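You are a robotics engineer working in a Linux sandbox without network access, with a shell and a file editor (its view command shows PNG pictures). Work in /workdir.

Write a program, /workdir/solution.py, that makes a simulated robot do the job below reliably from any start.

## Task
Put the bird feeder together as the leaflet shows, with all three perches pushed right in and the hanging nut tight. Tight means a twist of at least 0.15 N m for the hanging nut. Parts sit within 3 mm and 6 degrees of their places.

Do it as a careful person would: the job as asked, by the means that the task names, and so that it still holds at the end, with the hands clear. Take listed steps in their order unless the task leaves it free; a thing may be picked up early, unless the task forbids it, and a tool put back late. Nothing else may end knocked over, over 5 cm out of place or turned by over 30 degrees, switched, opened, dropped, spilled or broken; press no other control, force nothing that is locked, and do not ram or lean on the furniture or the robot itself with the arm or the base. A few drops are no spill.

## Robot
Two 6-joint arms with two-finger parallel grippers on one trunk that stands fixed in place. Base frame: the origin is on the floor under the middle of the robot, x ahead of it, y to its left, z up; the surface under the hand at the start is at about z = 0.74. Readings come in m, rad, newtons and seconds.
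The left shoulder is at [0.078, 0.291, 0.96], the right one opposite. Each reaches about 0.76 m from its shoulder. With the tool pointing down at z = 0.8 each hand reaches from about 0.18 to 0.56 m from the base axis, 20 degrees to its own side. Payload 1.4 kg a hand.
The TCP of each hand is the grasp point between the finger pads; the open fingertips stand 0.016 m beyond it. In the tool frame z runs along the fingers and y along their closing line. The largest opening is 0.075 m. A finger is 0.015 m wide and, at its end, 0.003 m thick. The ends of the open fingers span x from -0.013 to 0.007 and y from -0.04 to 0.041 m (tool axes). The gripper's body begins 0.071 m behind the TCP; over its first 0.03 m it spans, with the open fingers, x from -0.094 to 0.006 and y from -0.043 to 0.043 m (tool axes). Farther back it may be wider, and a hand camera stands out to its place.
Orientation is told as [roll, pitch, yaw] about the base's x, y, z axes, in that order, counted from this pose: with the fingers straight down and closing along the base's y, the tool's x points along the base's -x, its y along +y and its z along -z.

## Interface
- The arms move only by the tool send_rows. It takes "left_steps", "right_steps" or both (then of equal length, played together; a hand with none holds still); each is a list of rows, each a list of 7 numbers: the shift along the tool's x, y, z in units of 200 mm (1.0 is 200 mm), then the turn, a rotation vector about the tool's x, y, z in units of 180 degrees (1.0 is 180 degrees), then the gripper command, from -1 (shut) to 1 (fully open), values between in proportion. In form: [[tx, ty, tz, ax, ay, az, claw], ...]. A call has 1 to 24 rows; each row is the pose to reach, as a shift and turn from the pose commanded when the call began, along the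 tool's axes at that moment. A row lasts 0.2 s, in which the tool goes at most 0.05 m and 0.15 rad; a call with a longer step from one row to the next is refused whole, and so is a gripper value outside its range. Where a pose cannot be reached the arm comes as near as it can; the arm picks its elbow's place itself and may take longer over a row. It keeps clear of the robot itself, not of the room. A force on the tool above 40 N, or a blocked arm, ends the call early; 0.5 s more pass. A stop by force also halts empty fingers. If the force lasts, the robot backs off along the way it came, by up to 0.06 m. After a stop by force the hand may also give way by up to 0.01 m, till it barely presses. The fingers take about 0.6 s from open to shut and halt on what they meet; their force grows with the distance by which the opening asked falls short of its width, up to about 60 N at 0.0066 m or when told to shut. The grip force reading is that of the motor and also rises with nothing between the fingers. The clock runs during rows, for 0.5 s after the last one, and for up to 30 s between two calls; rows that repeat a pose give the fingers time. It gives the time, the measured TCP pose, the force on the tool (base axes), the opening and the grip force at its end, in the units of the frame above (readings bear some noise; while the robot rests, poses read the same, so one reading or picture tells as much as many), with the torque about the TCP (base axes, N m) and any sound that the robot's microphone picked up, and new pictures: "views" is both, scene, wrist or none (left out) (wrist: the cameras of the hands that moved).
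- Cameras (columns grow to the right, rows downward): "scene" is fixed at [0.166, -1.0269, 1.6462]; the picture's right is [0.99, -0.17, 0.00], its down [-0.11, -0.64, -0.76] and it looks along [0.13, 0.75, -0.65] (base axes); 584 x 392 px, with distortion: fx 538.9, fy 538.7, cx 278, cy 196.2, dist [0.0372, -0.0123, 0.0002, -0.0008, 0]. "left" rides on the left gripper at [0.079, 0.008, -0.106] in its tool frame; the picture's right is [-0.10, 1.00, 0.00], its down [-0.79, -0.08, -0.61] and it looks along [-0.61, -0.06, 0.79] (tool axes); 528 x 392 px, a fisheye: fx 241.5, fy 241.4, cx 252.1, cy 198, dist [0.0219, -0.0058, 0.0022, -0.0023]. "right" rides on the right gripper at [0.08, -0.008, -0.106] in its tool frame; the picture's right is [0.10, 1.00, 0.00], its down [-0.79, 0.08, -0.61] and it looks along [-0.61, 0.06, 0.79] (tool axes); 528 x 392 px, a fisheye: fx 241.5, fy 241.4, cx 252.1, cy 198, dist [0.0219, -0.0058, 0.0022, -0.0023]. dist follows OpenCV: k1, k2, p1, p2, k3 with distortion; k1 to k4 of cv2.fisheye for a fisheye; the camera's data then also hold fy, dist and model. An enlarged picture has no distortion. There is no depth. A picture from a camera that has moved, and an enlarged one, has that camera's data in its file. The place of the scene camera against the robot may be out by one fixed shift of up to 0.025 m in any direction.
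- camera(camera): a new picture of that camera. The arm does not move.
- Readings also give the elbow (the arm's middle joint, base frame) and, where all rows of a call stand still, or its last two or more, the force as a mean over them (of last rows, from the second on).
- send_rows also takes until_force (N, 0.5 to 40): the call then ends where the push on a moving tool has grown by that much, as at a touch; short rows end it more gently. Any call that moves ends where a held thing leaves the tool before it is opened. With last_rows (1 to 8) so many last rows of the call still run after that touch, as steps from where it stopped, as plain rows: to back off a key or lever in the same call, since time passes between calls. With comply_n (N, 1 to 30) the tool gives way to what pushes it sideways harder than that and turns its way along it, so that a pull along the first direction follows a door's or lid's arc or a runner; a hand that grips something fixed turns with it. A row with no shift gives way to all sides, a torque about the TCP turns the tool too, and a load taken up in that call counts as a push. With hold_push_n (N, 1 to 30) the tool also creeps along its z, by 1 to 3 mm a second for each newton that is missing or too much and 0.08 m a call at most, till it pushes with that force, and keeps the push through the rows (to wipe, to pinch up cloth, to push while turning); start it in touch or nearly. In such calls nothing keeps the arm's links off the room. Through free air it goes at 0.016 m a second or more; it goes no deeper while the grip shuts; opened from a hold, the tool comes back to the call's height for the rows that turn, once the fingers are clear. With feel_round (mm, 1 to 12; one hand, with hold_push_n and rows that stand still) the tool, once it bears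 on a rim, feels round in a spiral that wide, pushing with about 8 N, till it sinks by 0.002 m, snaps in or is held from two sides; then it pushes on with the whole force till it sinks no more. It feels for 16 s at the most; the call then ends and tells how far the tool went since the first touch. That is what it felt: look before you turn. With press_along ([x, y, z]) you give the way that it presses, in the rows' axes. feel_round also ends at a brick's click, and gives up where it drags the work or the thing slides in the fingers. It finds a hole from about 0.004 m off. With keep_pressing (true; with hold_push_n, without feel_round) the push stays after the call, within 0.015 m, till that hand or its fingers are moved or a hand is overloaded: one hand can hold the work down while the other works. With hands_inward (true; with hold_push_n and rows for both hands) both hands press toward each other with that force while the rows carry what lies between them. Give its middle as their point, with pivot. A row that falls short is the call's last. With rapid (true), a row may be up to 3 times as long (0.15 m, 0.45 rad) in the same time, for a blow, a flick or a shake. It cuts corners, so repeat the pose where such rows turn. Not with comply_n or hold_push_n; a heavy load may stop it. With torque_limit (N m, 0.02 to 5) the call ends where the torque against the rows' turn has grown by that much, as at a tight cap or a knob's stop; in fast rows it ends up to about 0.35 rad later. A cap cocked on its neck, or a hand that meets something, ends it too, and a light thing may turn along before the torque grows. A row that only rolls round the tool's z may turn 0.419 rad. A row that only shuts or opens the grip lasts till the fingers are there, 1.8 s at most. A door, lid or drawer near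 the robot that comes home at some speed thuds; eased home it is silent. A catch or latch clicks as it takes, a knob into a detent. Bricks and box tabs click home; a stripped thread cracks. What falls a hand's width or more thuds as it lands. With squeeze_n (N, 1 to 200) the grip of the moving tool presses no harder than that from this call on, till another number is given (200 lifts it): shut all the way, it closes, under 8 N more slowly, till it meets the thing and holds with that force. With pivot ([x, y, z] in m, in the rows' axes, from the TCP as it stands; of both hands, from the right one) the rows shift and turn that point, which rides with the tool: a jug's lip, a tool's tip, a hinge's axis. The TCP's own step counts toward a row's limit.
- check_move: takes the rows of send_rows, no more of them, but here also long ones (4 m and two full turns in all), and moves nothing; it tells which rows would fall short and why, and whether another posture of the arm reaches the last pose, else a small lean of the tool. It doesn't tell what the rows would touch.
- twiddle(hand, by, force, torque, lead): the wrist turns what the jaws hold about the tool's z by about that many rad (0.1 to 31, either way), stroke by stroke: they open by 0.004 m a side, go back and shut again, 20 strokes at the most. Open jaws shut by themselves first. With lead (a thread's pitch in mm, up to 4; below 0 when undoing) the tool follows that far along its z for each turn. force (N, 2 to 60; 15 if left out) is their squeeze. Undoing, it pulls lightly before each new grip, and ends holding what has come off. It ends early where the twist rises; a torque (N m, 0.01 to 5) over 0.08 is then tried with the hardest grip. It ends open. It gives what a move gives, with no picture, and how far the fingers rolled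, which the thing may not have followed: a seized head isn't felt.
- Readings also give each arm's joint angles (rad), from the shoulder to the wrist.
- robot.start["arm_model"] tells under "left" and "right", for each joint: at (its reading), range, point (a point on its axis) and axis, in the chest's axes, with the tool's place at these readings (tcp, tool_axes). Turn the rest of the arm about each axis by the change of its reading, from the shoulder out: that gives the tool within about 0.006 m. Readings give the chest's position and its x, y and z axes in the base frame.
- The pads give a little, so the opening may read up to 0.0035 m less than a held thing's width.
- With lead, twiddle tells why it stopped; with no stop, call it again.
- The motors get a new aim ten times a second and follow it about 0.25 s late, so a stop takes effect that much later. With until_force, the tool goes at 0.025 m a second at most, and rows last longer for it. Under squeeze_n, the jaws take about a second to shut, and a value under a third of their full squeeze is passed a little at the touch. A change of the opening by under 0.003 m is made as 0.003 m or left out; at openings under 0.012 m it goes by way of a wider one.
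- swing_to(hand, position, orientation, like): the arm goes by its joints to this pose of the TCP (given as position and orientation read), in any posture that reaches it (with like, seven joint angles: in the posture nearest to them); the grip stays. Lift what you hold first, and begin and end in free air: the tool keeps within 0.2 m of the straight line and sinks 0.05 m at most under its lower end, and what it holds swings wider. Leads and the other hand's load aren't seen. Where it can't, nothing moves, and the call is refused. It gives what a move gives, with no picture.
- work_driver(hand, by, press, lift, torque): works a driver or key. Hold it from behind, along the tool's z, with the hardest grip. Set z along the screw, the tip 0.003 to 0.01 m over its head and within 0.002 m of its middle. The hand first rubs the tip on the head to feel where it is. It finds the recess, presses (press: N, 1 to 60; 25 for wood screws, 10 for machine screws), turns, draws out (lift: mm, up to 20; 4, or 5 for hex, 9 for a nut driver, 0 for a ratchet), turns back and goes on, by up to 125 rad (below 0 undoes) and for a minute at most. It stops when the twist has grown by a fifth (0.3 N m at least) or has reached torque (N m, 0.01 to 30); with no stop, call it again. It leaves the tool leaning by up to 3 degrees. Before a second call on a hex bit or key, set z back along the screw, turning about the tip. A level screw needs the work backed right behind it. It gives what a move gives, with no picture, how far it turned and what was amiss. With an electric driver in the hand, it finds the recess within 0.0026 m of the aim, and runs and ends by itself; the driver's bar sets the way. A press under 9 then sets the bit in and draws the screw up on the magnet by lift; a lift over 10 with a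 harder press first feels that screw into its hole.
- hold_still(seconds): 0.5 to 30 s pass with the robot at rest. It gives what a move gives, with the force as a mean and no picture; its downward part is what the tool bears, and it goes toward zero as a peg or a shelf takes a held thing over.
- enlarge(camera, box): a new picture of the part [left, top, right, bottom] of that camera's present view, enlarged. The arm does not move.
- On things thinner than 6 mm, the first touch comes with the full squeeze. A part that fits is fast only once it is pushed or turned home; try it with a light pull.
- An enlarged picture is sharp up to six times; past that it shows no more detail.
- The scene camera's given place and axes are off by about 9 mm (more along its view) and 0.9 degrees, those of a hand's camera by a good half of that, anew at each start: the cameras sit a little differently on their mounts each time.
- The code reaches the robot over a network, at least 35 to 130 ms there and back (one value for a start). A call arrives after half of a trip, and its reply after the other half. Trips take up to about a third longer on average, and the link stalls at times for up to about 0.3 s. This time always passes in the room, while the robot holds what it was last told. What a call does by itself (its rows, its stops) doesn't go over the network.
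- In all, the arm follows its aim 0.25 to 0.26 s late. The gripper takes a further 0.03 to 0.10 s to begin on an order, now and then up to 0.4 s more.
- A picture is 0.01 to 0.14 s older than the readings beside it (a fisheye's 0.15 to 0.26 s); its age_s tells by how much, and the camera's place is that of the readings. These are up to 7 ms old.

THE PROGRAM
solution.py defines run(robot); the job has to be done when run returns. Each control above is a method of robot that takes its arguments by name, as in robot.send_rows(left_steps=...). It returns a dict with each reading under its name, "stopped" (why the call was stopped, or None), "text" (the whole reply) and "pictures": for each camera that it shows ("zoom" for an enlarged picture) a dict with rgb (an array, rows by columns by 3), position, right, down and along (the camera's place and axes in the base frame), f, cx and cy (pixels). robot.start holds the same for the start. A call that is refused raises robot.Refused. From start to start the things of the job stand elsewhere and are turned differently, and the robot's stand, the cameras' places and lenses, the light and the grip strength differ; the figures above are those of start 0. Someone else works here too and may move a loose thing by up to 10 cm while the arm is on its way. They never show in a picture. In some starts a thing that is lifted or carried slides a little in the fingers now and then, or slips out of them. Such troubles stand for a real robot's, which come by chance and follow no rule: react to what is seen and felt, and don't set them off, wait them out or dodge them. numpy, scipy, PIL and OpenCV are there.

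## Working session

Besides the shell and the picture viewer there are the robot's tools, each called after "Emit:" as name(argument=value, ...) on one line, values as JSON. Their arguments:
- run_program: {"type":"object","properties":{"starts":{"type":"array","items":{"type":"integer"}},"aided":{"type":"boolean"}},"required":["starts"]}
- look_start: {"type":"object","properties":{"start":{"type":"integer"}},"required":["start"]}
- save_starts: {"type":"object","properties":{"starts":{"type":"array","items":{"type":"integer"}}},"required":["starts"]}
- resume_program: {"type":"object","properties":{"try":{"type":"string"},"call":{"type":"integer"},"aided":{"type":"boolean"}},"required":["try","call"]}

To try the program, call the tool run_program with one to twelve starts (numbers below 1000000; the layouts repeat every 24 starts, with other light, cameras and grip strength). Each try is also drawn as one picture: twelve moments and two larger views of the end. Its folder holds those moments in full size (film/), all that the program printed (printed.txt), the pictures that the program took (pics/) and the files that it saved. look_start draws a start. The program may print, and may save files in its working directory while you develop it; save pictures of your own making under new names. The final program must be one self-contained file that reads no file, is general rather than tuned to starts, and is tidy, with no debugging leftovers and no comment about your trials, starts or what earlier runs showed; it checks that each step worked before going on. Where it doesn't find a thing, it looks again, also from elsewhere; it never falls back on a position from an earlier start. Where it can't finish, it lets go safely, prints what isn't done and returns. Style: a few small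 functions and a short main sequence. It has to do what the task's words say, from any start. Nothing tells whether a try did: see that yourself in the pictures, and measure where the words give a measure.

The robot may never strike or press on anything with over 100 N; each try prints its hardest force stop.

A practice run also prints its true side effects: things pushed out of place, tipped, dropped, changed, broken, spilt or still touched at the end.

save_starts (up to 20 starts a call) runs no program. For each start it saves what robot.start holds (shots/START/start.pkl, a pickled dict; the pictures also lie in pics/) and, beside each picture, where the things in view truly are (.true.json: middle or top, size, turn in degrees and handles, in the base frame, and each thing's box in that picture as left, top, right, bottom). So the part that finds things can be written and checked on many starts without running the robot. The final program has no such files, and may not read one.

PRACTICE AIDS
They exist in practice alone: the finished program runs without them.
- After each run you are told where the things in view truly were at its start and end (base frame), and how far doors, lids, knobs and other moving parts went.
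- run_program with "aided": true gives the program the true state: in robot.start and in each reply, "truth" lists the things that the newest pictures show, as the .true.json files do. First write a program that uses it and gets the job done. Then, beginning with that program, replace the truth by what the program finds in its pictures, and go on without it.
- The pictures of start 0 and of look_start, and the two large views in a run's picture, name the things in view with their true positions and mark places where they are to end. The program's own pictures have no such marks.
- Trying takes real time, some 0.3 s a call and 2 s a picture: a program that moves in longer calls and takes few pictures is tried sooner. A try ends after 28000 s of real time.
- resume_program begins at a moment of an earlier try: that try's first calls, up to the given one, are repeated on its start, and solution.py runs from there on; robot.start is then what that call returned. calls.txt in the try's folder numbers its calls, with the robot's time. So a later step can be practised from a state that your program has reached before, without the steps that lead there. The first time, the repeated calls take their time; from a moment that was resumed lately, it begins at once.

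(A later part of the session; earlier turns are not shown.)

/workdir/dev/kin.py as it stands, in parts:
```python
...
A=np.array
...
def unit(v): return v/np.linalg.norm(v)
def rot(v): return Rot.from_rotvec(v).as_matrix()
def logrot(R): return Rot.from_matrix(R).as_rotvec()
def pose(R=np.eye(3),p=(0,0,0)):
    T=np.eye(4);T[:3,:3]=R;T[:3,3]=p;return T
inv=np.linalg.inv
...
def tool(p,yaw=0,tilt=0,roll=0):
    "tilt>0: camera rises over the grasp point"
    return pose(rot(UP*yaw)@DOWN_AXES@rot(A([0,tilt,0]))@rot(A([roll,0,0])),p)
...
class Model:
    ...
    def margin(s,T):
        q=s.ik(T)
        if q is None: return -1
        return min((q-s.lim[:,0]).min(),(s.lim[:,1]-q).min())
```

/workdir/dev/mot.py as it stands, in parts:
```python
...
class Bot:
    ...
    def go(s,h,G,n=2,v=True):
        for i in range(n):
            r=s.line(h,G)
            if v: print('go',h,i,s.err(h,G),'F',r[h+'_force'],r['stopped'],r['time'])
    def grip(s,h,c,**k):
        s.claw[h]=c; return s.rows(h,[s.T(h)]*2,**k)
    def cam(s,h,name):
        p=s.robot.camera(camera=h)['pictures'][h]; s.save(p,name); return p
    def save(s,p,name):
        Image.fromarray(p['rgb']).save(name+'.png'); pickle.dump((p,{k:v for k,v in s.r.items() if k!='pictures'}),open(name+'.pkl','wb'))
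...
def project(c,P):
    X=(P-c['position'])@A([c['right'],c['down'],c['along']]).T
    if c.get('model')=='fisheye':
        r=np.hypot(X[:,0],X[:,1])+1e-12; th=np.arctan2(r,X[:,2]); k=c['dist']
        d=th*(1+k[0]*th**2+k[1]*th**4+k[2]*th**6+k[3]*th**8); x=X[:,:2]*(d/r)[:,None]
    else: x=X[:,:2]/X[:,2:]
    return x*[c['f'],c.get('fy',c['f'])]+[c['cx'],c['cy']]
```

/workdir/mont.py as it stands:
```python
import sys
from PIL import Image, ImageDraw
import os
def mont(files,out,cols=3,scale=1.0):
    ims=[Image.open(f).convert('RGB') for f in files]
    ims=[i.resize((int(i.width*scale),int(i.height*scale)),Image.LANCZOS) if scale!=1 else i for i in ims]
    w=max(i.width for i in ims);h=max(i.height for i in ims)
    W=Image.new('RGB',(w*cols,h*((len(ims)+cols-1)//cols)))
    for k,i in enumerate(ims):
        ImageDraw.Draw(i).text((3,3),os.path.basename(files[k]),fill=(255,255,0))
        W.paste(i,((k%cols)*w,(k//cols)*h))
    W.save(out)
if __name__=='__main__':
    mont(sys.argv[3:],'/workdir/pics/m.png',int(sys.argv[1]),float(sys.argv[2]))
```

View /workdir/pics/m.png

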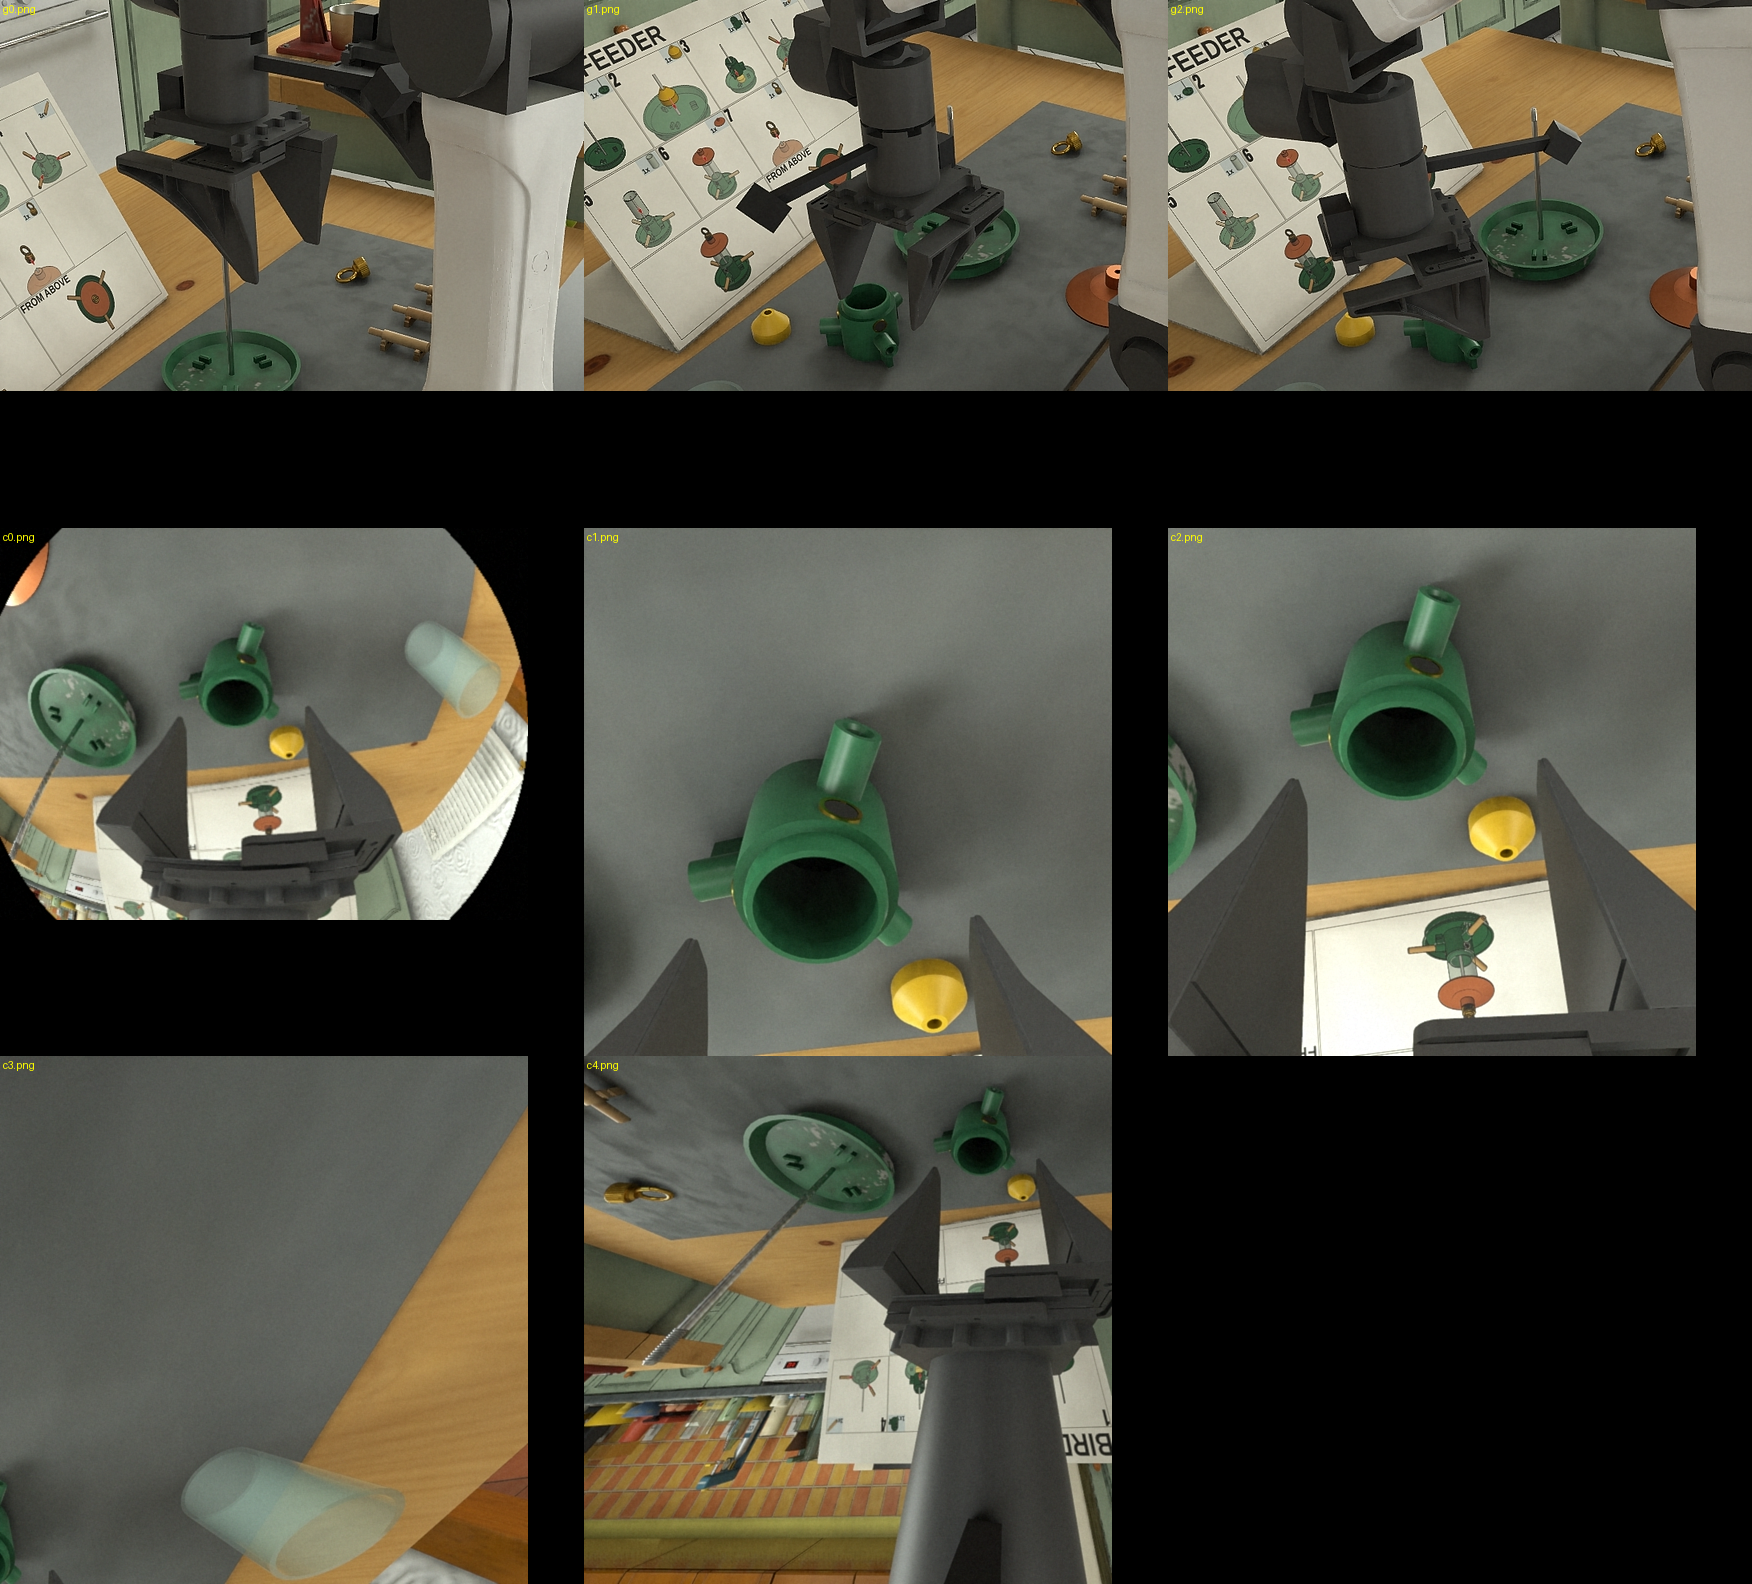

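```bash
cd /workdir; cat >> dev/mot.py <<'E'
def zoomat(b,h,P,size,name,c=None):
    if c is None: c=b.robot.camera(camera=h)['pictures'][h]
    u=project(c,A([P]))[0]; w=size*c['f']/np.linalg.norm(A(P)-c['position'])/2
    box=[int(max(0,u[0]-w)),int(max(0,u[1]-w)),int(min(c['rgb'].shape[1],u[0]+w)),int(min(392,u[1]+w))]
    r=b.robot.enlarge(camera=h,box=box); p=r['pictures']['zoom']; b.save(p,name); print(name,box,p['f']); return p
def truth(robot):
    D={}
    for t in robot.start['truth']:
        D.setdefault(t['name'].split()[-1],[]).append(t)
    return D
def view(P,yaw,tilt,at=(0.02,0,0.045)):
    T=tool([0,0,0],yaw,tilt); T[:3,3]=A(P)-T[:3,:3]@A(at); return T
E
cat > solution.py <<'E'
import sys; sys.path.insert(0,'/workdir/dev')
from mot import *
def run(robot):
    b=Bot(robot); D=truth(robot); L,R='left','right'
    P={k:A(v[0]['centre']) for k,v in D.items()}
    def shot(h,p,yaw,tilt,size,name,at=(0.0,0,0.06)):
        G=view(p,yaw,tilt,at); print(name,G[:3,3],b.m[h].margin(G))
        if b.m[h].margin(G)<0.02: return
        H=b.T(h); H[2,3]=max(H[2,3],.88); b.go(h,H,1,0)
        H=G.copy(); H[2,3]=max(H[2,3],.88); b.go(h,H,1,0); b.go(h,G,1,0)
        c=b.cam(h,name+'_f'); zoomat(b,h,p,size,name,c)
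    for k,s in [('cone',.06),('collar',.11),('tube',.12)]:
        at=(0.0,0,0.05+(k!='cone')*.03)
        shot(L,P[k],0,-.55,s,k+'1',at)
        shot(L,P[k],-1.2,.5,s,k+'2',at)
    b.go(L,tool([.3,.35,.92]),1,0)
    for k,s in [('nut',.06),('perch',.1),('roof',.14)]:
        at=(0.0,0,0.05)
        shot(R,P[k],0,-.55,s,k+'1',at)
        shot(R,P[k],1.57,.0,s,k+'2',at)
        shot(R,P[k],1.57,.6,s,k+'3',at)
    d=P['dish'].copy(); d[2]=.93
    shot(R,d,.8,-.6,.04,'rod1',(.02,0,.02))
    d[2]=.76
    shot(R,d,.8,-.6,.18,'dish1',(.0,0,.15))
    zoomat(b,R,d,.09,'dish2')
    zoomat(b,'scene',d,.15,'dish3')
    d[2]=.9
    zoomat(b,'scene',d,.08,'rod2')
E
```

```text
(no output)
```

Emit:
run_program(starts=[8], aided=true)

```text
start 8: the program ran to its end; ended at 83 s after 82 calls; force stops 0; side effects: none; picture: runs/005_start8/film.png
truly, at the start (base frame, m): feeder dish middle [0.407, -0.002, 0.84], turned -90.0 degrees; seed cone middle [0.361, 0.169, 0.762], turned 133.0 degrees; port collar middle [0.288, 0.284, 0.778], turned 103.0 degrees; perch middle [0.319, -0.173, 0.763], turned -90.0 degrees; perch middle [0.32, -0.233, 0.763], turned -90.0 degrees; perch middle [0.32, -0.293, 0.763], turned -90.0 degrees; seed tube middle [0.474, 0.31, 0.791], turned 110.0 degrees; feeder roof middle [0.245, 0.015, 0.765], turned -120.0 degrees; hanging nut middle [0.525, -0.381, 0.758], turned 7.0 degrees; bird feeder parts board middle [0.387, -0.002, 0.751], turned -90.0 degrees
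truly, at the end (base frame, m): feeder dish middle [0.407, -0.002, 0.84], turned -90.0 degrees; seed cone middle [0.361, 0.169, 0.762], turned 133.0 degrees; port collar middle [0.288, 0.284, 0.778], turned 103.0 degrees; perch middle [0.319, -0.173, 0.763], turned -90.0 degrees; perch middle [0.32, -0.233, 0.763], turned -90.0 degrees; perch middle [0.32, -0.293, 0.763], turned -90.0 degrees; seed tube middle [0.474, 0.31, 0.791], turned 110.0 degrees; feeder roof middle [0.245, 0.015, 0.765], turned -120.0 degrees; hanging nut middle [0.525, -0.381, 0.758], turned 7.0 degrees; bird feeder parts board middle [0.387, -0.002, 0.751], turned -90.0 degrees; bird feeder leaflet middle [0.709, 0.048, 0.873], turned -95.0 degrees
cone1 [0.3349 0.169  0.8046] 0.5489521502114147
cone1 [211, 101, 295, 185] 1412.9
cone2 [0.3697 0.1467 0.8059] 0.20025895876390964
cone2 [213, 113, 294, 194] 1493.6
collar1 [0.2462 0.284  0.8462] 0.21600430838650553
collar1 [205, 33, 326, 153] 816.0
collar2 [0.3019 0.2483 0.8482] 0.4287284254968584
collar2 [184, 67, 314, 198] 856.8
tube1 [0.4322 0.31   0.8592] 0.8802335292968744
tube1 [180, 52, 323, 194] 761.6
tube2 [0.4879 0.2743 0.8612] -0.0728620443589938
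nut1 [ 0.4989 -0.381   0.8006] 1.1429335087394126
nut1 [214, 93, 297, 177] 1385.3
nut2 [ 0.525 -0.381  0.808] 0.4101634353866601
nut2 [217, 110, 297, 190] 1500.3
nut3 [ 0.525  -0.3528  0.7993] 0.5197997473007241
nut3 [215, 113, 295, 193] 1509.4
perch1 [ 0.2929 -0.173   0.8056] 0.4086272674649214
perch1 [184, 66, 317, 198] 844.4
perch2 [ 0.319 -0.173  0.813] 0.8648179279661556
perch2 [187, 80, 321, 215] 855.3
perch3 [ 0.319  -0.1448  0.8043] 0.38404191047151737
perch3 [186, 84, 321, 219] 853.8
roof1 [0.2189 0.015  0.8076] 0.87511828708096
roof1 [154, 39, 340, 224] 555.7
roof2 [0.245 0.015 0.815] 0.6794560754986543
roof2 [159, 50, 350, 241] 552.3
roof3 [0.245  0.0432 0.8063] -1
rod1 [0.4106 0.0017 0.9578] 0.9066430907660792
rod1 [223, 96, 292, 165] 1680.2
dish1 [ 0.348  -0.0628  0.8838] 0.8823411427777064
dish1 [171, 31, 332, 193] 632.0
dish2 [211, 72, 292, 153] 1357.0
dish3 [194, 173, 272, 251] 2516.7
rod2 [206, 128, 251, 174] 4261.4
```

```bash
cd /workdir/runs/005_start8; python3 ../../mont.py 4 0.9 cone1.png cone2.png collar1.png collar2.png tube1.png nut1.png nut2.png nut3.png perch1.png perch2.png perch3.png roof1.png roof2.png rod1.png dish1.png dish2.png
```

```text
(no output)
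```

View /workdir/pics/m.png

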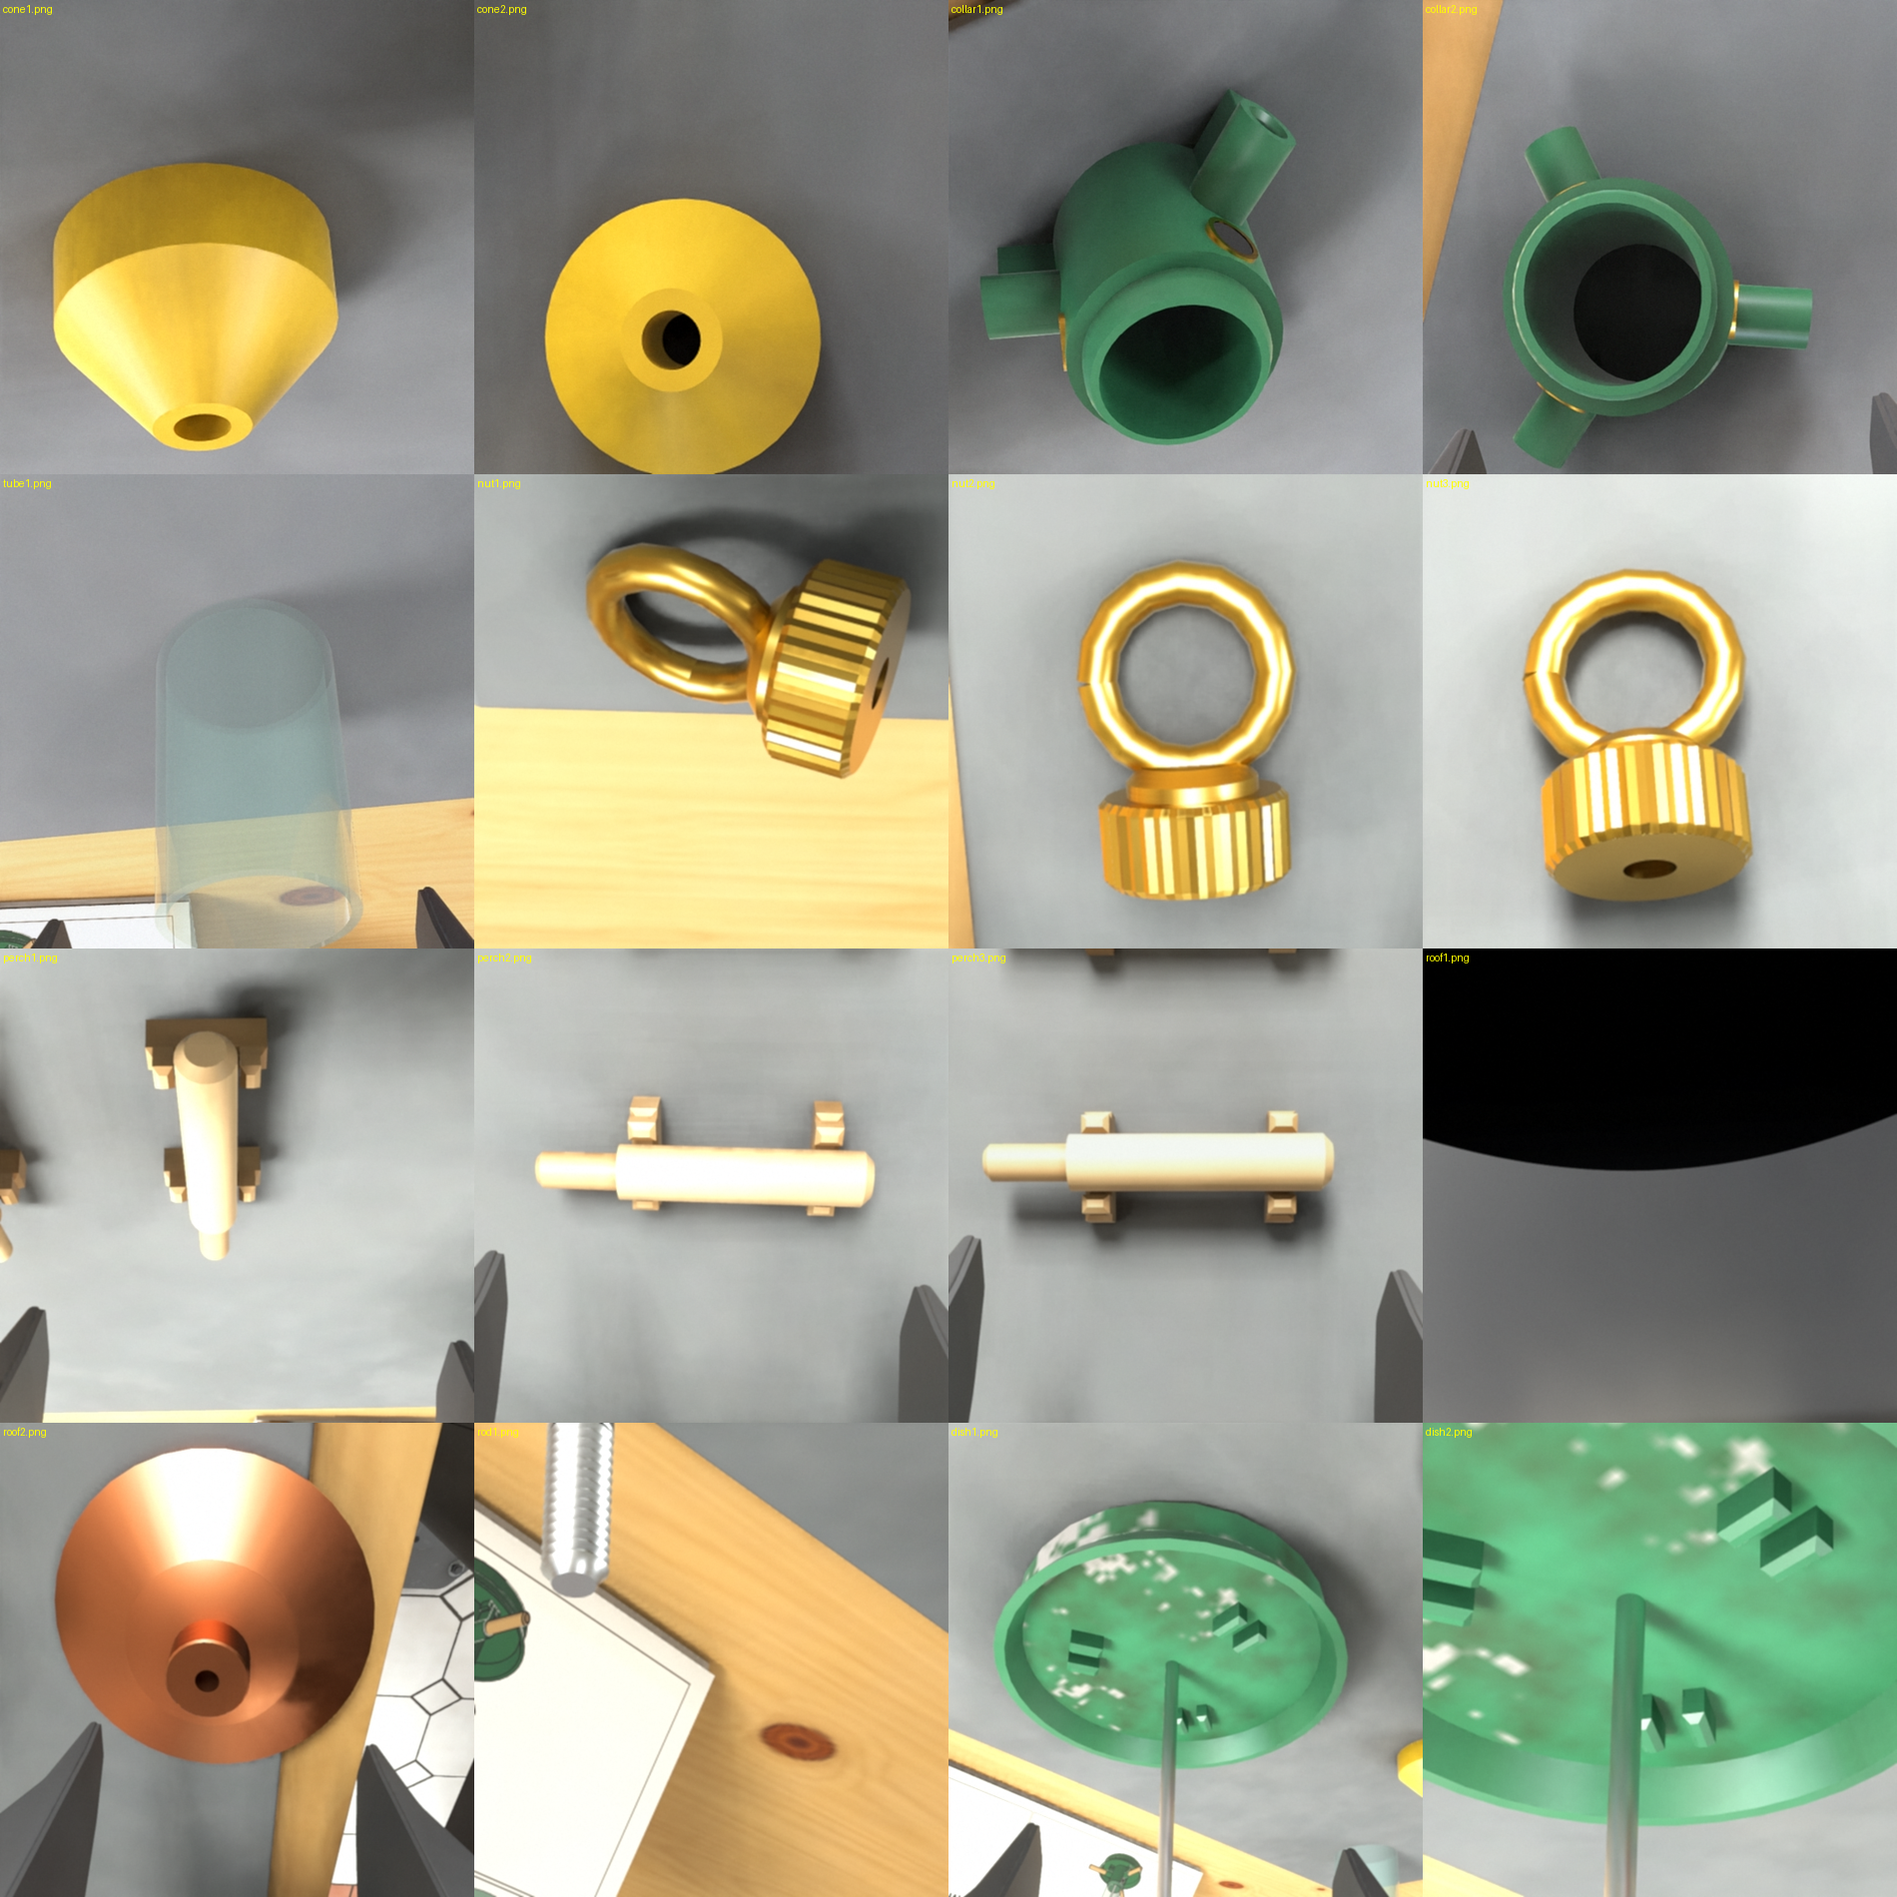

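```bash
cd /workdir; cat > solution.py <<'E'
import sys; sys.path.insert(0,'/workdir/dev')
from mot import *
def run(robot):
    b=Bot(robot); D=truth(robot); L,R='left','right'
    pickle.dump(robot.start,open('start.pkl','wb'))
    P={k:A(v[0]['centre']) for k,v in D.items()}
    rng=np.random.default_rng(0)
    for h,o,sg in ((L,R,1),(R,L,-1)):
        b.go(o,tool([.28,-sg*.42,.99]),1,0)
        for i,c in enumerate((1,.5,0,-.5,-1)):
            b.grip(h,c); p=b.cam(h,f'fing_{h}_{i}')
            b.save(robot.enlarge(camera=h,box=[150,130,360,340])['pictures']['zoom'],f'fingz_{h}_{i}')
        b.grip(h,1)
        n=0
        while n<26:
            yaw=rng.uniform(-2.2,2.2); tilt=rng.uniform(-.5,.7); roll=rng.uniform(-.25,.25)
            G=tool([rng.uniform(.27,.5),sg*rng.uniform(-.02,.35),rng.uniform(.86,1.0)],yaw,tilt,roll)
            d=np.linalg.norm(G[:2,3]-P['dish'][:2])
            cam=(G@[.08,0,-.106,1])[:3]; al=G[:3,:3]@[-.85,0,.5]*0+G[:3,:3]@[-.3,0,.95]
            if G[2,3]<.97 and (d<.2): continue
            if b.m[h].margin(G)<.1 or cam[0]<.2 or cam[2]<.93: continue
            X=inv(G)@[*P['dish'][:2],.76,1]; X=unit(X[:3]-[.08,0,-.106])
            if X[2]<.6 or X[0]<-.35: continue
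            T=b.T(h); 
            def ok(T0,T1):
                w=logrot(T1[:3,:3]@T0[:3,:3].T)
                for t in np.linspace(0,1,12):
                    M=pose(rot(w*t)@T0[:3,:3],T0[:3,3]*(1-t)+T1[:3,3]*t)
                    if b.m[h].margin(M)<.03: return False
                    if M[2,3]<.97 and np.linalg.norm(M[:2,3]-P['dish'][:2])<.18: return False
                    if (M@[.08,0,-.106,1])[2]<.96 and np.linalg.norm((M@[.08,0,-.106,1])[:2]-P['dish'][:2])<.06: return False
                return np.linalg.norm(w)<2.9
            if not ok(T,G): continue
            b.go(h,G,1,0); robot.hold_still(seconds=.5)
            c=b.cam(h,f'k_{h}_{n:02d}'); zoomat(b,h,[*P['dish'][:2],.76],.22,f'kz_{h}_{n:02d}',c); n+=1
        H=b.T(h); H[2,3]=max(H[2,3],.98); b.go(h,H,1,0)
    b.go(R,tool([.28,-.42,.99]),1,0)
    b.go(L,tool([.28,.2,.99]),1,0)
    for i,yaw in enumerate([0,-.8,-1.57,.8]):
        G=tool([.28,.14,.93],yaw); b.go(L,G,1,0)
        zoomat(b,'scene',G[:3,3]+[0,0,.03],.16,f'side{i}')
E
```

```text
(no output)
```

Emit:
run_program(starts=[1,8], aided=true)

```text
start 1: the program crashed; ended at 27 s after 33 calls; force stops 0; side effects: none; picture: runs/006_start1/film.png
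truly, at the start (base frame, m): feeder dish middle [0.445, 0.035, 0.84], turned 92.0 degrees; seed cone middle [0.521, 0.261, 0.762], turned 98.0 degrees; port collar middle [0.415, 0.224, 0.778], turned -116.0 degrees; perch middle [0.324, -0.116, 0.763], turned -90.0 degrees; perch middle [0.324, -0.176, 0.763], turned -90.0 degrees; perch middle [0.323, -0.236, 0.763], turned -90.0 degrees; seed tube middle [0.415, 0.416, 0.791], turned 126.0 degrees; feeder roof middle [0.243, 0.026, 0.765], turned -159.0 degrees; hanging nut middle [0.45, -0.235, 0.758], turned 139.0 degrees; bird feeder parts board middle [0.393, 0.053, 0.751], turned -90.0 degrees
truly, at the end (base frame, m): feeder dish middle [0.445, 0.035, 0.84], turned 92.0 degrees; seed cone middle [0.521, 0.261, 0.762], turned 98.0 degrees; port collar middle [0.415, 0.224, 0.778], turned -116.0 degrees; perch middle [0.324, -0.116, 0.763], turned -90.0 degrees; perch middle [0.324, -0.176, 0.763], turned -90.0 degrees; perch middle [0.323, -0.236, 0.763], turned -90.0 degrees; seed tube middle [0.415, 0.416, 0.791], turned 126.0 degrees; feeder roof middle [0.243, 0.026, 0.765], turned -159.0 degrees; hanging nut middle [0.45, -0.235, 0.758], turned 139.0 degrees; bird feeder parts board middle [0.393, 0.053, 0.751], turned -90.0 degrees; coffee bean beaker middle [0.39, -0.7, 0.92], turned 90.0 degrees; sponge middle [0.535, -0.605, 0.896]; bird feeder leaflet middle [0.703, 0.128, 0.873], turned -84.0 degrees
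kz_left_00 [80, 0, 234, 79] 474.4
kz_left_01 [0, 0, 136, 107] 307.6
kz_left_02 [50, 0, 192, 57] 284.1
Traceback (most recent call last):
  File "solution.py", line 35, in run
    c=b.cam(h,f'k_{h}_{n:02d}'); zoomat(b,h,[*P['dish'][:2],.76],.22,f'kz_{h}_{n:02d}',c); n+=1
                                 ~~~~~~^^^^^^^^^^^^^^^^^^^^^^^^^^^^^^^^^^^^^^^^^^^^^^^^^^
  File "/workdir/dev/mot.py", line 51, in zoomat
    r=b.robot.enlarge(camera=h,box=box); p=r['pictures']['zoom']; b.save(p,name); print(name,box,p['f']); return p
Refused: -36 is not a number from 0 to 392

start 8: the program crashed; ended at 27 s after 33 calls; force stops 0; side effects: none; picture: runs/006_start8/film.png
truly, at the start (base frame, m): feeder dish middle [0.407, -0.002, 0.84], turned -90.0 degrees; seed cone middle [0.361, 0.169, 0.762], turned 133.0 degrees; port collar middle [0.288, 0.284, 0.778], turned 103.0 degrees; perch middle [0.319, -0.173, 0.763], turned -90.0 degrees; perch middle [0.32, -0.233, 0.763], turned -90.0 degrees; perch middle [0.32, -0.293, 0.763], turned -90.0 degrees; seed tube middle [0.474, 0.31, 0.791], turned 110.0 degrees; feeder roof middle [0.245, 0.015, 0.765], turned -120.0 degrees; hanging nut middle [0.525, -0.381, 0.758], turned 7.0 degrees; bird feeder parts board middle [0.387, -0.002, 0.751], turned -90.0 degrees
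truly, at the end (base frame, m): feeder dish middle [0.407, -0.002, 0.84], turned -90.0 degrees; seed cone middle [0.361, 0.169, 0.762], turned 133.0 degrees; port collar middle [0.288, 0.284, 0.778], turned 103.0 degrees; perch middle [0.319, -0.173, 0.763], turned -90.0 degrees; perch middle [0.32, -0.233, 0.763], turned -90.0 degrees; perch middle [0.32, -0.293, 0.763], turned -90.0 degrees; seed tube middle [0.474, 0.31, 0.791], turned 110.0 degrees; feeder roof middle [0.245, 0.015, 0.765], turned -120.0 degrees; hanging nut middle [0.525, -0.381, 0.758], turned 7.0 degrees; bird feeder parts board middle [0.387, -0.002, 0.751], turned -90.0 degrees; coffee bean beaker middle [0.39, -0.75, 0.92], turned 90.0 degrees; sponge middle [0.535, -0.655, 0.896]; bird feeder leaflet middle [0.709, 0.048, 0.873], turned -95.0 degrees
kz_left_00 [72, 0, 217, 41] 471.2
kz_left_01 [0, 0, 139, 66] 333.8
kz_left_02 [74, 0, 211, 21] 499.6
Traceback (most recent call last):
  File "solution.py", line 35, in run
    c=b.cam(h,f'k_{h}_{n:02d}'); zoomat(b,h,[*P['dish'][:2],.76],.22,f'kz_{h}_{n:02d}',c); n+=1
                                 ~~~~~~^^^^^^^^^^^^^^^^^^^^^^^^^^^^^^^^^^^^^^^^^^^^^^^^^^
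  File "/workdir/dev/mot.py", line 51, in zoomat
    r=b.robot.enlarge(camera=h,box=box); p=r['pictures']['zoom']; b.save(p,name); print(name,box,p['f']); return p
Refused: -43 is not a number from 0 to 392
```

```bash
ls /workdir/runs
```

```text
003_start1
004_start1
005_start8
006_start1
006_start8
```

```bash
cd /workdir; python3 - <<'E'
s=open('solution.py').read()
s=s.replace("if X[2]<.6 or X[0]<-.35: continue","if X@unit(A([-.3,0,.95]))<.88 or X[0]<-.55 or X[0]>-.05: continue")
s=s.replace("while n<26:","tries=0\n        while n<26 and tries<200000:\n            tries+=1")
open('solution.py','w').write(s)
E
grep -h -o '{"name": "\(sponge\|coffee\)[^}]*}' shots/*/pics/*.true.json | cut -c1-120| sort -u
```

```text
{"name": "coffee bean beaker", "centre": [0.44, -0.7, 0.92], "size": [0.072, 0.072, 0.08], "yaw": 90.0, "tilt": 0, "foot
{"name": "coffee bean beaker", "centre": [0.49, -0.7, 0.92], "size": [0.072, 0.072, 0.08], "yaw": 90.0, "tilt": 0, "foot
{"name": "coffee bean beaker", "centre": [0.49, -0.8, 0.92], "size": [0.072, 0.072, 0.08], "yaw": 90.0, "tilt": 0, "foot
{"name": "sponge", "centre": [0.585, -0.605, 0.896], "corners": [[0.539, -0.633, 0.883], [0.629, -0.636, 0.883], [0.631,
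{"name": "sponge", "centre": [0.635, -0.605, 0.896], "corners": [[0.589, -0.633, 0.883], [0.679, -0.636, 0.883], [0.681,
```

Emit:
run_program(starts=[1,8], aided=true)

```text
start 1: the program ran to its end; ended at 285 s after 242 calls; force stops 0; side effects: none; picture: runs/007_start1/film.png
truly, at the start (base frame, m): feeder dish middle [0.445, 0.035, 0.84], turned 92.0 degrees; seed cone middle [0.521, 0.261, 0.762], turned 98.0 degrees; port collar middle [0.415, 0.224, 0.778], turned -116.0 degrees; perch middle [0.324, -0.116, 0.763], turned -90.0 degrees; perch middle [0.324, -0.176, 0.763], turned -90.0 degrees; perch middle [0.323, -0.236, 0.763], turned -90.0 degrees; seed tube middle [0.415, 0.416, 0.791], turned 126.0 degrees; feeder roof middle [0.243, 0.026, 0.765], turned -159.0 degrees; hanging nut middle [0.45, -0.235, 0.758], turned 139.0 degrees; bird feeder parts board middle [0.393, 0.053, 0.751], turned -90.0 degrees
truly, at the end (base frame, m): feeder dish middle [0.445, 0.035, 0.84], turned 92.0 degrees; seed cone middle [0.521, 0.261, 0.762], turned 98.0 degrees; port collar middle [0.415, 0.224, 0.778], turned -116.0 degrees; perch middle [0.324, -0.116, 0.763], turned -90.0 degrees; perch middle [0.324, -0.176, 0.763], turned -90.0 degrees; perch middle [0.323, -0.236, 0.763], turned -90.0 degrees; seed tube middle [0.415, 0.416, 0.791], turned 126.0 degrees; feeder roof middle [0.243, 0.026, 0.765], turned -159.0 degrees; hanging nut middle [0.45, -0.235, 0.758], turned 139.0 degrees; bird feeder parts board middle [0.393, 0.053, 0.751], turned -90.0 degrees; coffee bean beaker middle [0.39, -0.7, 0.92], turned 90.0 degrees; sponge middle [0.535, -0.605, 0.896]; bird feeder leaflet middle [0.703, 0.128, 0.873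], turned -84.0 degrees
kz_left_00 [96, 88, 233, 225] 721.3
kz_left_01 [301, 96, 428, 224] 710.5
kz_left_02 [175, 81, 284, 190] 1036.1
kz_left_03 [177, 27, 329, 179] 658.3
kz_left_04 [278, 44, 419, 186] 606.2
kz_left_05 [216, 52, 365, 201] 695.1
kz_left_06 [284, 0, 432, 143] 445.7
kz_left_07 [278, 113, 395, 230] 894.5
kz_left_08 [156, 112, 285, 241] 908.4
kz_left_09 [281, 57, 403, 179] 752.4
kz_left_10 [130, 90, 249, 210] 910.9
kz_left_11 [157, 54, 292, 189] 780.2
kz_left_12 [112, 0, 245, 130] 554.5
kz_left_13 [249, 76, 379, 206] 814.7
kz_left_14 [138, 69, 277, 208] 771.7
kz_left_15 [121, 43, 247, 169] 738.5
kz_left_16 [262, 34, 406, 178] 606.2
kz_left_17 [105, 121, 227, 244] 859.7
kz_left_18 [141, 7, 296, 162] 559.4
kz_left_19 [104, 72, 238, 206] 734.1
kz_left_20 [287, 91, 417, 221] 727.6
kz_left_21 [209, 106, 330, 227] 979.0
kz_left_22 [84, 66, 211, 193] 688.8
kz_left_23 [124, 96, 265, 236] 777.1
kz_left_24 [88, 62, 223, 197] 665.8
kz_left_25 [209, 108, 321, 220] 1066.1
kz_right_00 [219, 12, 374, 167] 560.4
kz_right_01 [303, 122, 410, 229] 921.0
kz_right_02 [176, 26, 316, 165] 704.0
kz_right_03 [269, 13, 408, 152] 548.1
kz_right_04 [295, 61, 418, 183] 702.5
kz_right_05 [240, 75, 369, 204] 833.8
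kz_right_06 [157, 89, 272, 205] 977.1
kz_right_07 [191, 0, 358, 146] 556.3
kz_right_08 [84, 59, 220, 196] 644.3
kz_right_09 [259, 126, 354, 221] 1220.5
kz_right_10 [206, 113, 323, 230] 1024.4
kz_right_11 [287, 83, 418, 214] 708.5
kz_right_12 [207, 107, 328, 227] 981.0
kz_right_13 [168, 60, 316, 208] 742.9
kz_right_14 [288, 75, 417, 204] 707.0
kz_right_15 [273, 67, 411, 205] 679.0
kz_right_16 [230, 95, 360, 225] 871.0
kz_right_17 [90, 29, 235, 173] 576.0
kz_right_18 [148, 95, 276, 223] 888.9
kz_right_19 [297, 119, 403, 225] 950.0
kz_right_20 [152, 31, 294, 172] 686.5
kz_right_21 [249, 15, 401, 166] 538.5
side0 [234, 90, 348, 204] 1852.8
side1 [234, 90, 348, 204] 1852.8
side2 [234, 90, 348, 204] 1852.8
side3 [234, 90, 348, 204] 1852.8

start 8: the program ran to its end; ended at 246 s after 210 calls; force stops 0; side effects: none; picture: runs/007_start8/film.png
truly, at the start (base frame, m): feeder dish middle [0.407, -0.002, 0.84], turned -90.0 degrees; seed cone middle [0.361, 0.169, 0.762], turned 133.0 degrees; port collar middle [0.288, 0.284, 0.778], turned 103.0 degrees; perch middle [0.319, -0.173, 0.763], turned -90.0 degrees; perch middle [0.32, -0.233, 0.763], turned -90.0 degrees; perch middle [0.32, -0.293, 0.763], turned -90.0 degrees; seed tube middle [0.474, 0.31, 0.791], turned 110.0 degrees; feeder roof middle [0.245, 0.015, 0.765], turned -120.0 degrees; hanging nut middle [0.525, -0.381, 0.758], turned 7.0 degrees; bird feeder parts board middle [0.387, -0.002, 0.751], turned -90.0 degrees
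truly, at the end (base frame, m): feeder dish middle [0.407, -0.002, 0.84], turned -90.0 degrees; seed cone middle [0.361, 0.169, 0.762], turned 133.0 degrees; port collar middle [0.288, 0.284, 0.778], turned 103.0 degrees; perch middle [0.319, -0.173, 0.763], turned -90.0 degrees; perch middle [0.32, -0.233, 0.763], turned -90.0 degrees; perch middle [0.32, -0.293, 0.763], turned -90.0 degrees; seed tube middle [0.474, 0.31, 0.791], turned 110.0 degrees; feeder roof middle [0.245, 0.015, 0.765], turned -120.0 degrees; hanging nut middle [0.525, -0.381, 0.758], turned 7.0 degrees; bird feeder parts board middle [0.387, -0.002, 0.751], turned -90.0 degrees; coffee bean beaker middle [0.39, -0.75, 0.92], turned 90.0 degrees; sponge middle [0.535, -0.655, 0.896]; bird feeder leaflet middle [0.709, 0.048, 0.873], turned -95.0 degrees
kz_left_00 [98, 102, 229, 233] 771.1
kz_left_01 [70, 65, 207, 202] 605.0
kz_left_02 [82, 25, 225, 168] 550.2
kz_left_03 [161, 106, 299, 244] 850.2
kz_left_04 [289, 89, 432, 233] 630.3
kz_left_05 [287, 117, 408, 238] 834.5
kz_left_06 [151, 80, 256, 185] 1036.1
kz_left_07 [188, 0, 342, 145] 588.2
kz_left_08 [242, 53, 384, 196] 697.5
kz_left_09 [198, 18, 353, 172] 605.0
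kz_left_10 [258, 20, 402, 163] 572.3
kz_left_11 [268, 78, 384, 194] 883.4
kz_left_12 [102, 85, 221, 204] 819.4
kz_left_13 [127, 39, 261, 173] 702.5
kz_left_14 [214, 84, 345, 214] 868.7
kz_left_15 [124, 35, 271, 182] 640.1
kz_left_16 [144, 21, 270, 147] 701.0
kz_left_17 [228, 47, 374, 193] 684.1
kz_left_18 [110, 18, 260, 167] 563.5
kz_left_19 [115, 37, 249, 171] 677.1
kz_left_20 [253, 84, 386, 217] 793.2
kz_left_21 [190, 116, 304, 231] 1053.7
kz_left_22 [190, 121, 298, 229] 1122.7
kz_left_23 [261, 101, 397, 237] 771.7
kz_left_24 [100, 119, 214, 234] 890.5
kz_left_25 [132, 110, 255, 234] 911.7
kz_right_00 [247, 27, 393, 172] 603.9
kz_right_01 [239, 41, 381, 182] 676.7
kz_right_02 [172, 73, 297, 198] 896.1
kz_right_03 [274, 66, 412, 204] 674.4
kz_right_04 [172, 113, 294, 235] 976.1
kz_right_05 [234, 46, 383, 195] 659.2
kz_right_06 [159, 94, 291, 226] 874.1
kz_right_07 [223, 106, 339, 222] 1011.9
kz_right_08 [95, 21, 239, 165] 559.8
kz_right_09 [255, 120, 368, 233] 1005.7
kz_right_10 [271, 114, 373, 216] 1078.9
kz_right_11 [207, 86, 333, 213] 906.7
kz_right_12 [247, 122, 366, 241] 964.8
kz_right_13 [227, 87, 380, 240] 712.0
side0 [239, 119, 351, 232] 1738.0
side1 [239, 119, 351, 232] 1738.0
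side2 [239, 119, 351, 232] 1738.0
side3 [239, 119, 351, 232] 1738.0
```

```bash
cd /workdir/runs/007_start1; python3 ../../mont.py 4 0.9 side?.png fingz_left_{0,2,4}.png fingz_right_0.png kz_left_0[0-3].png
```

```text
(no output)
```

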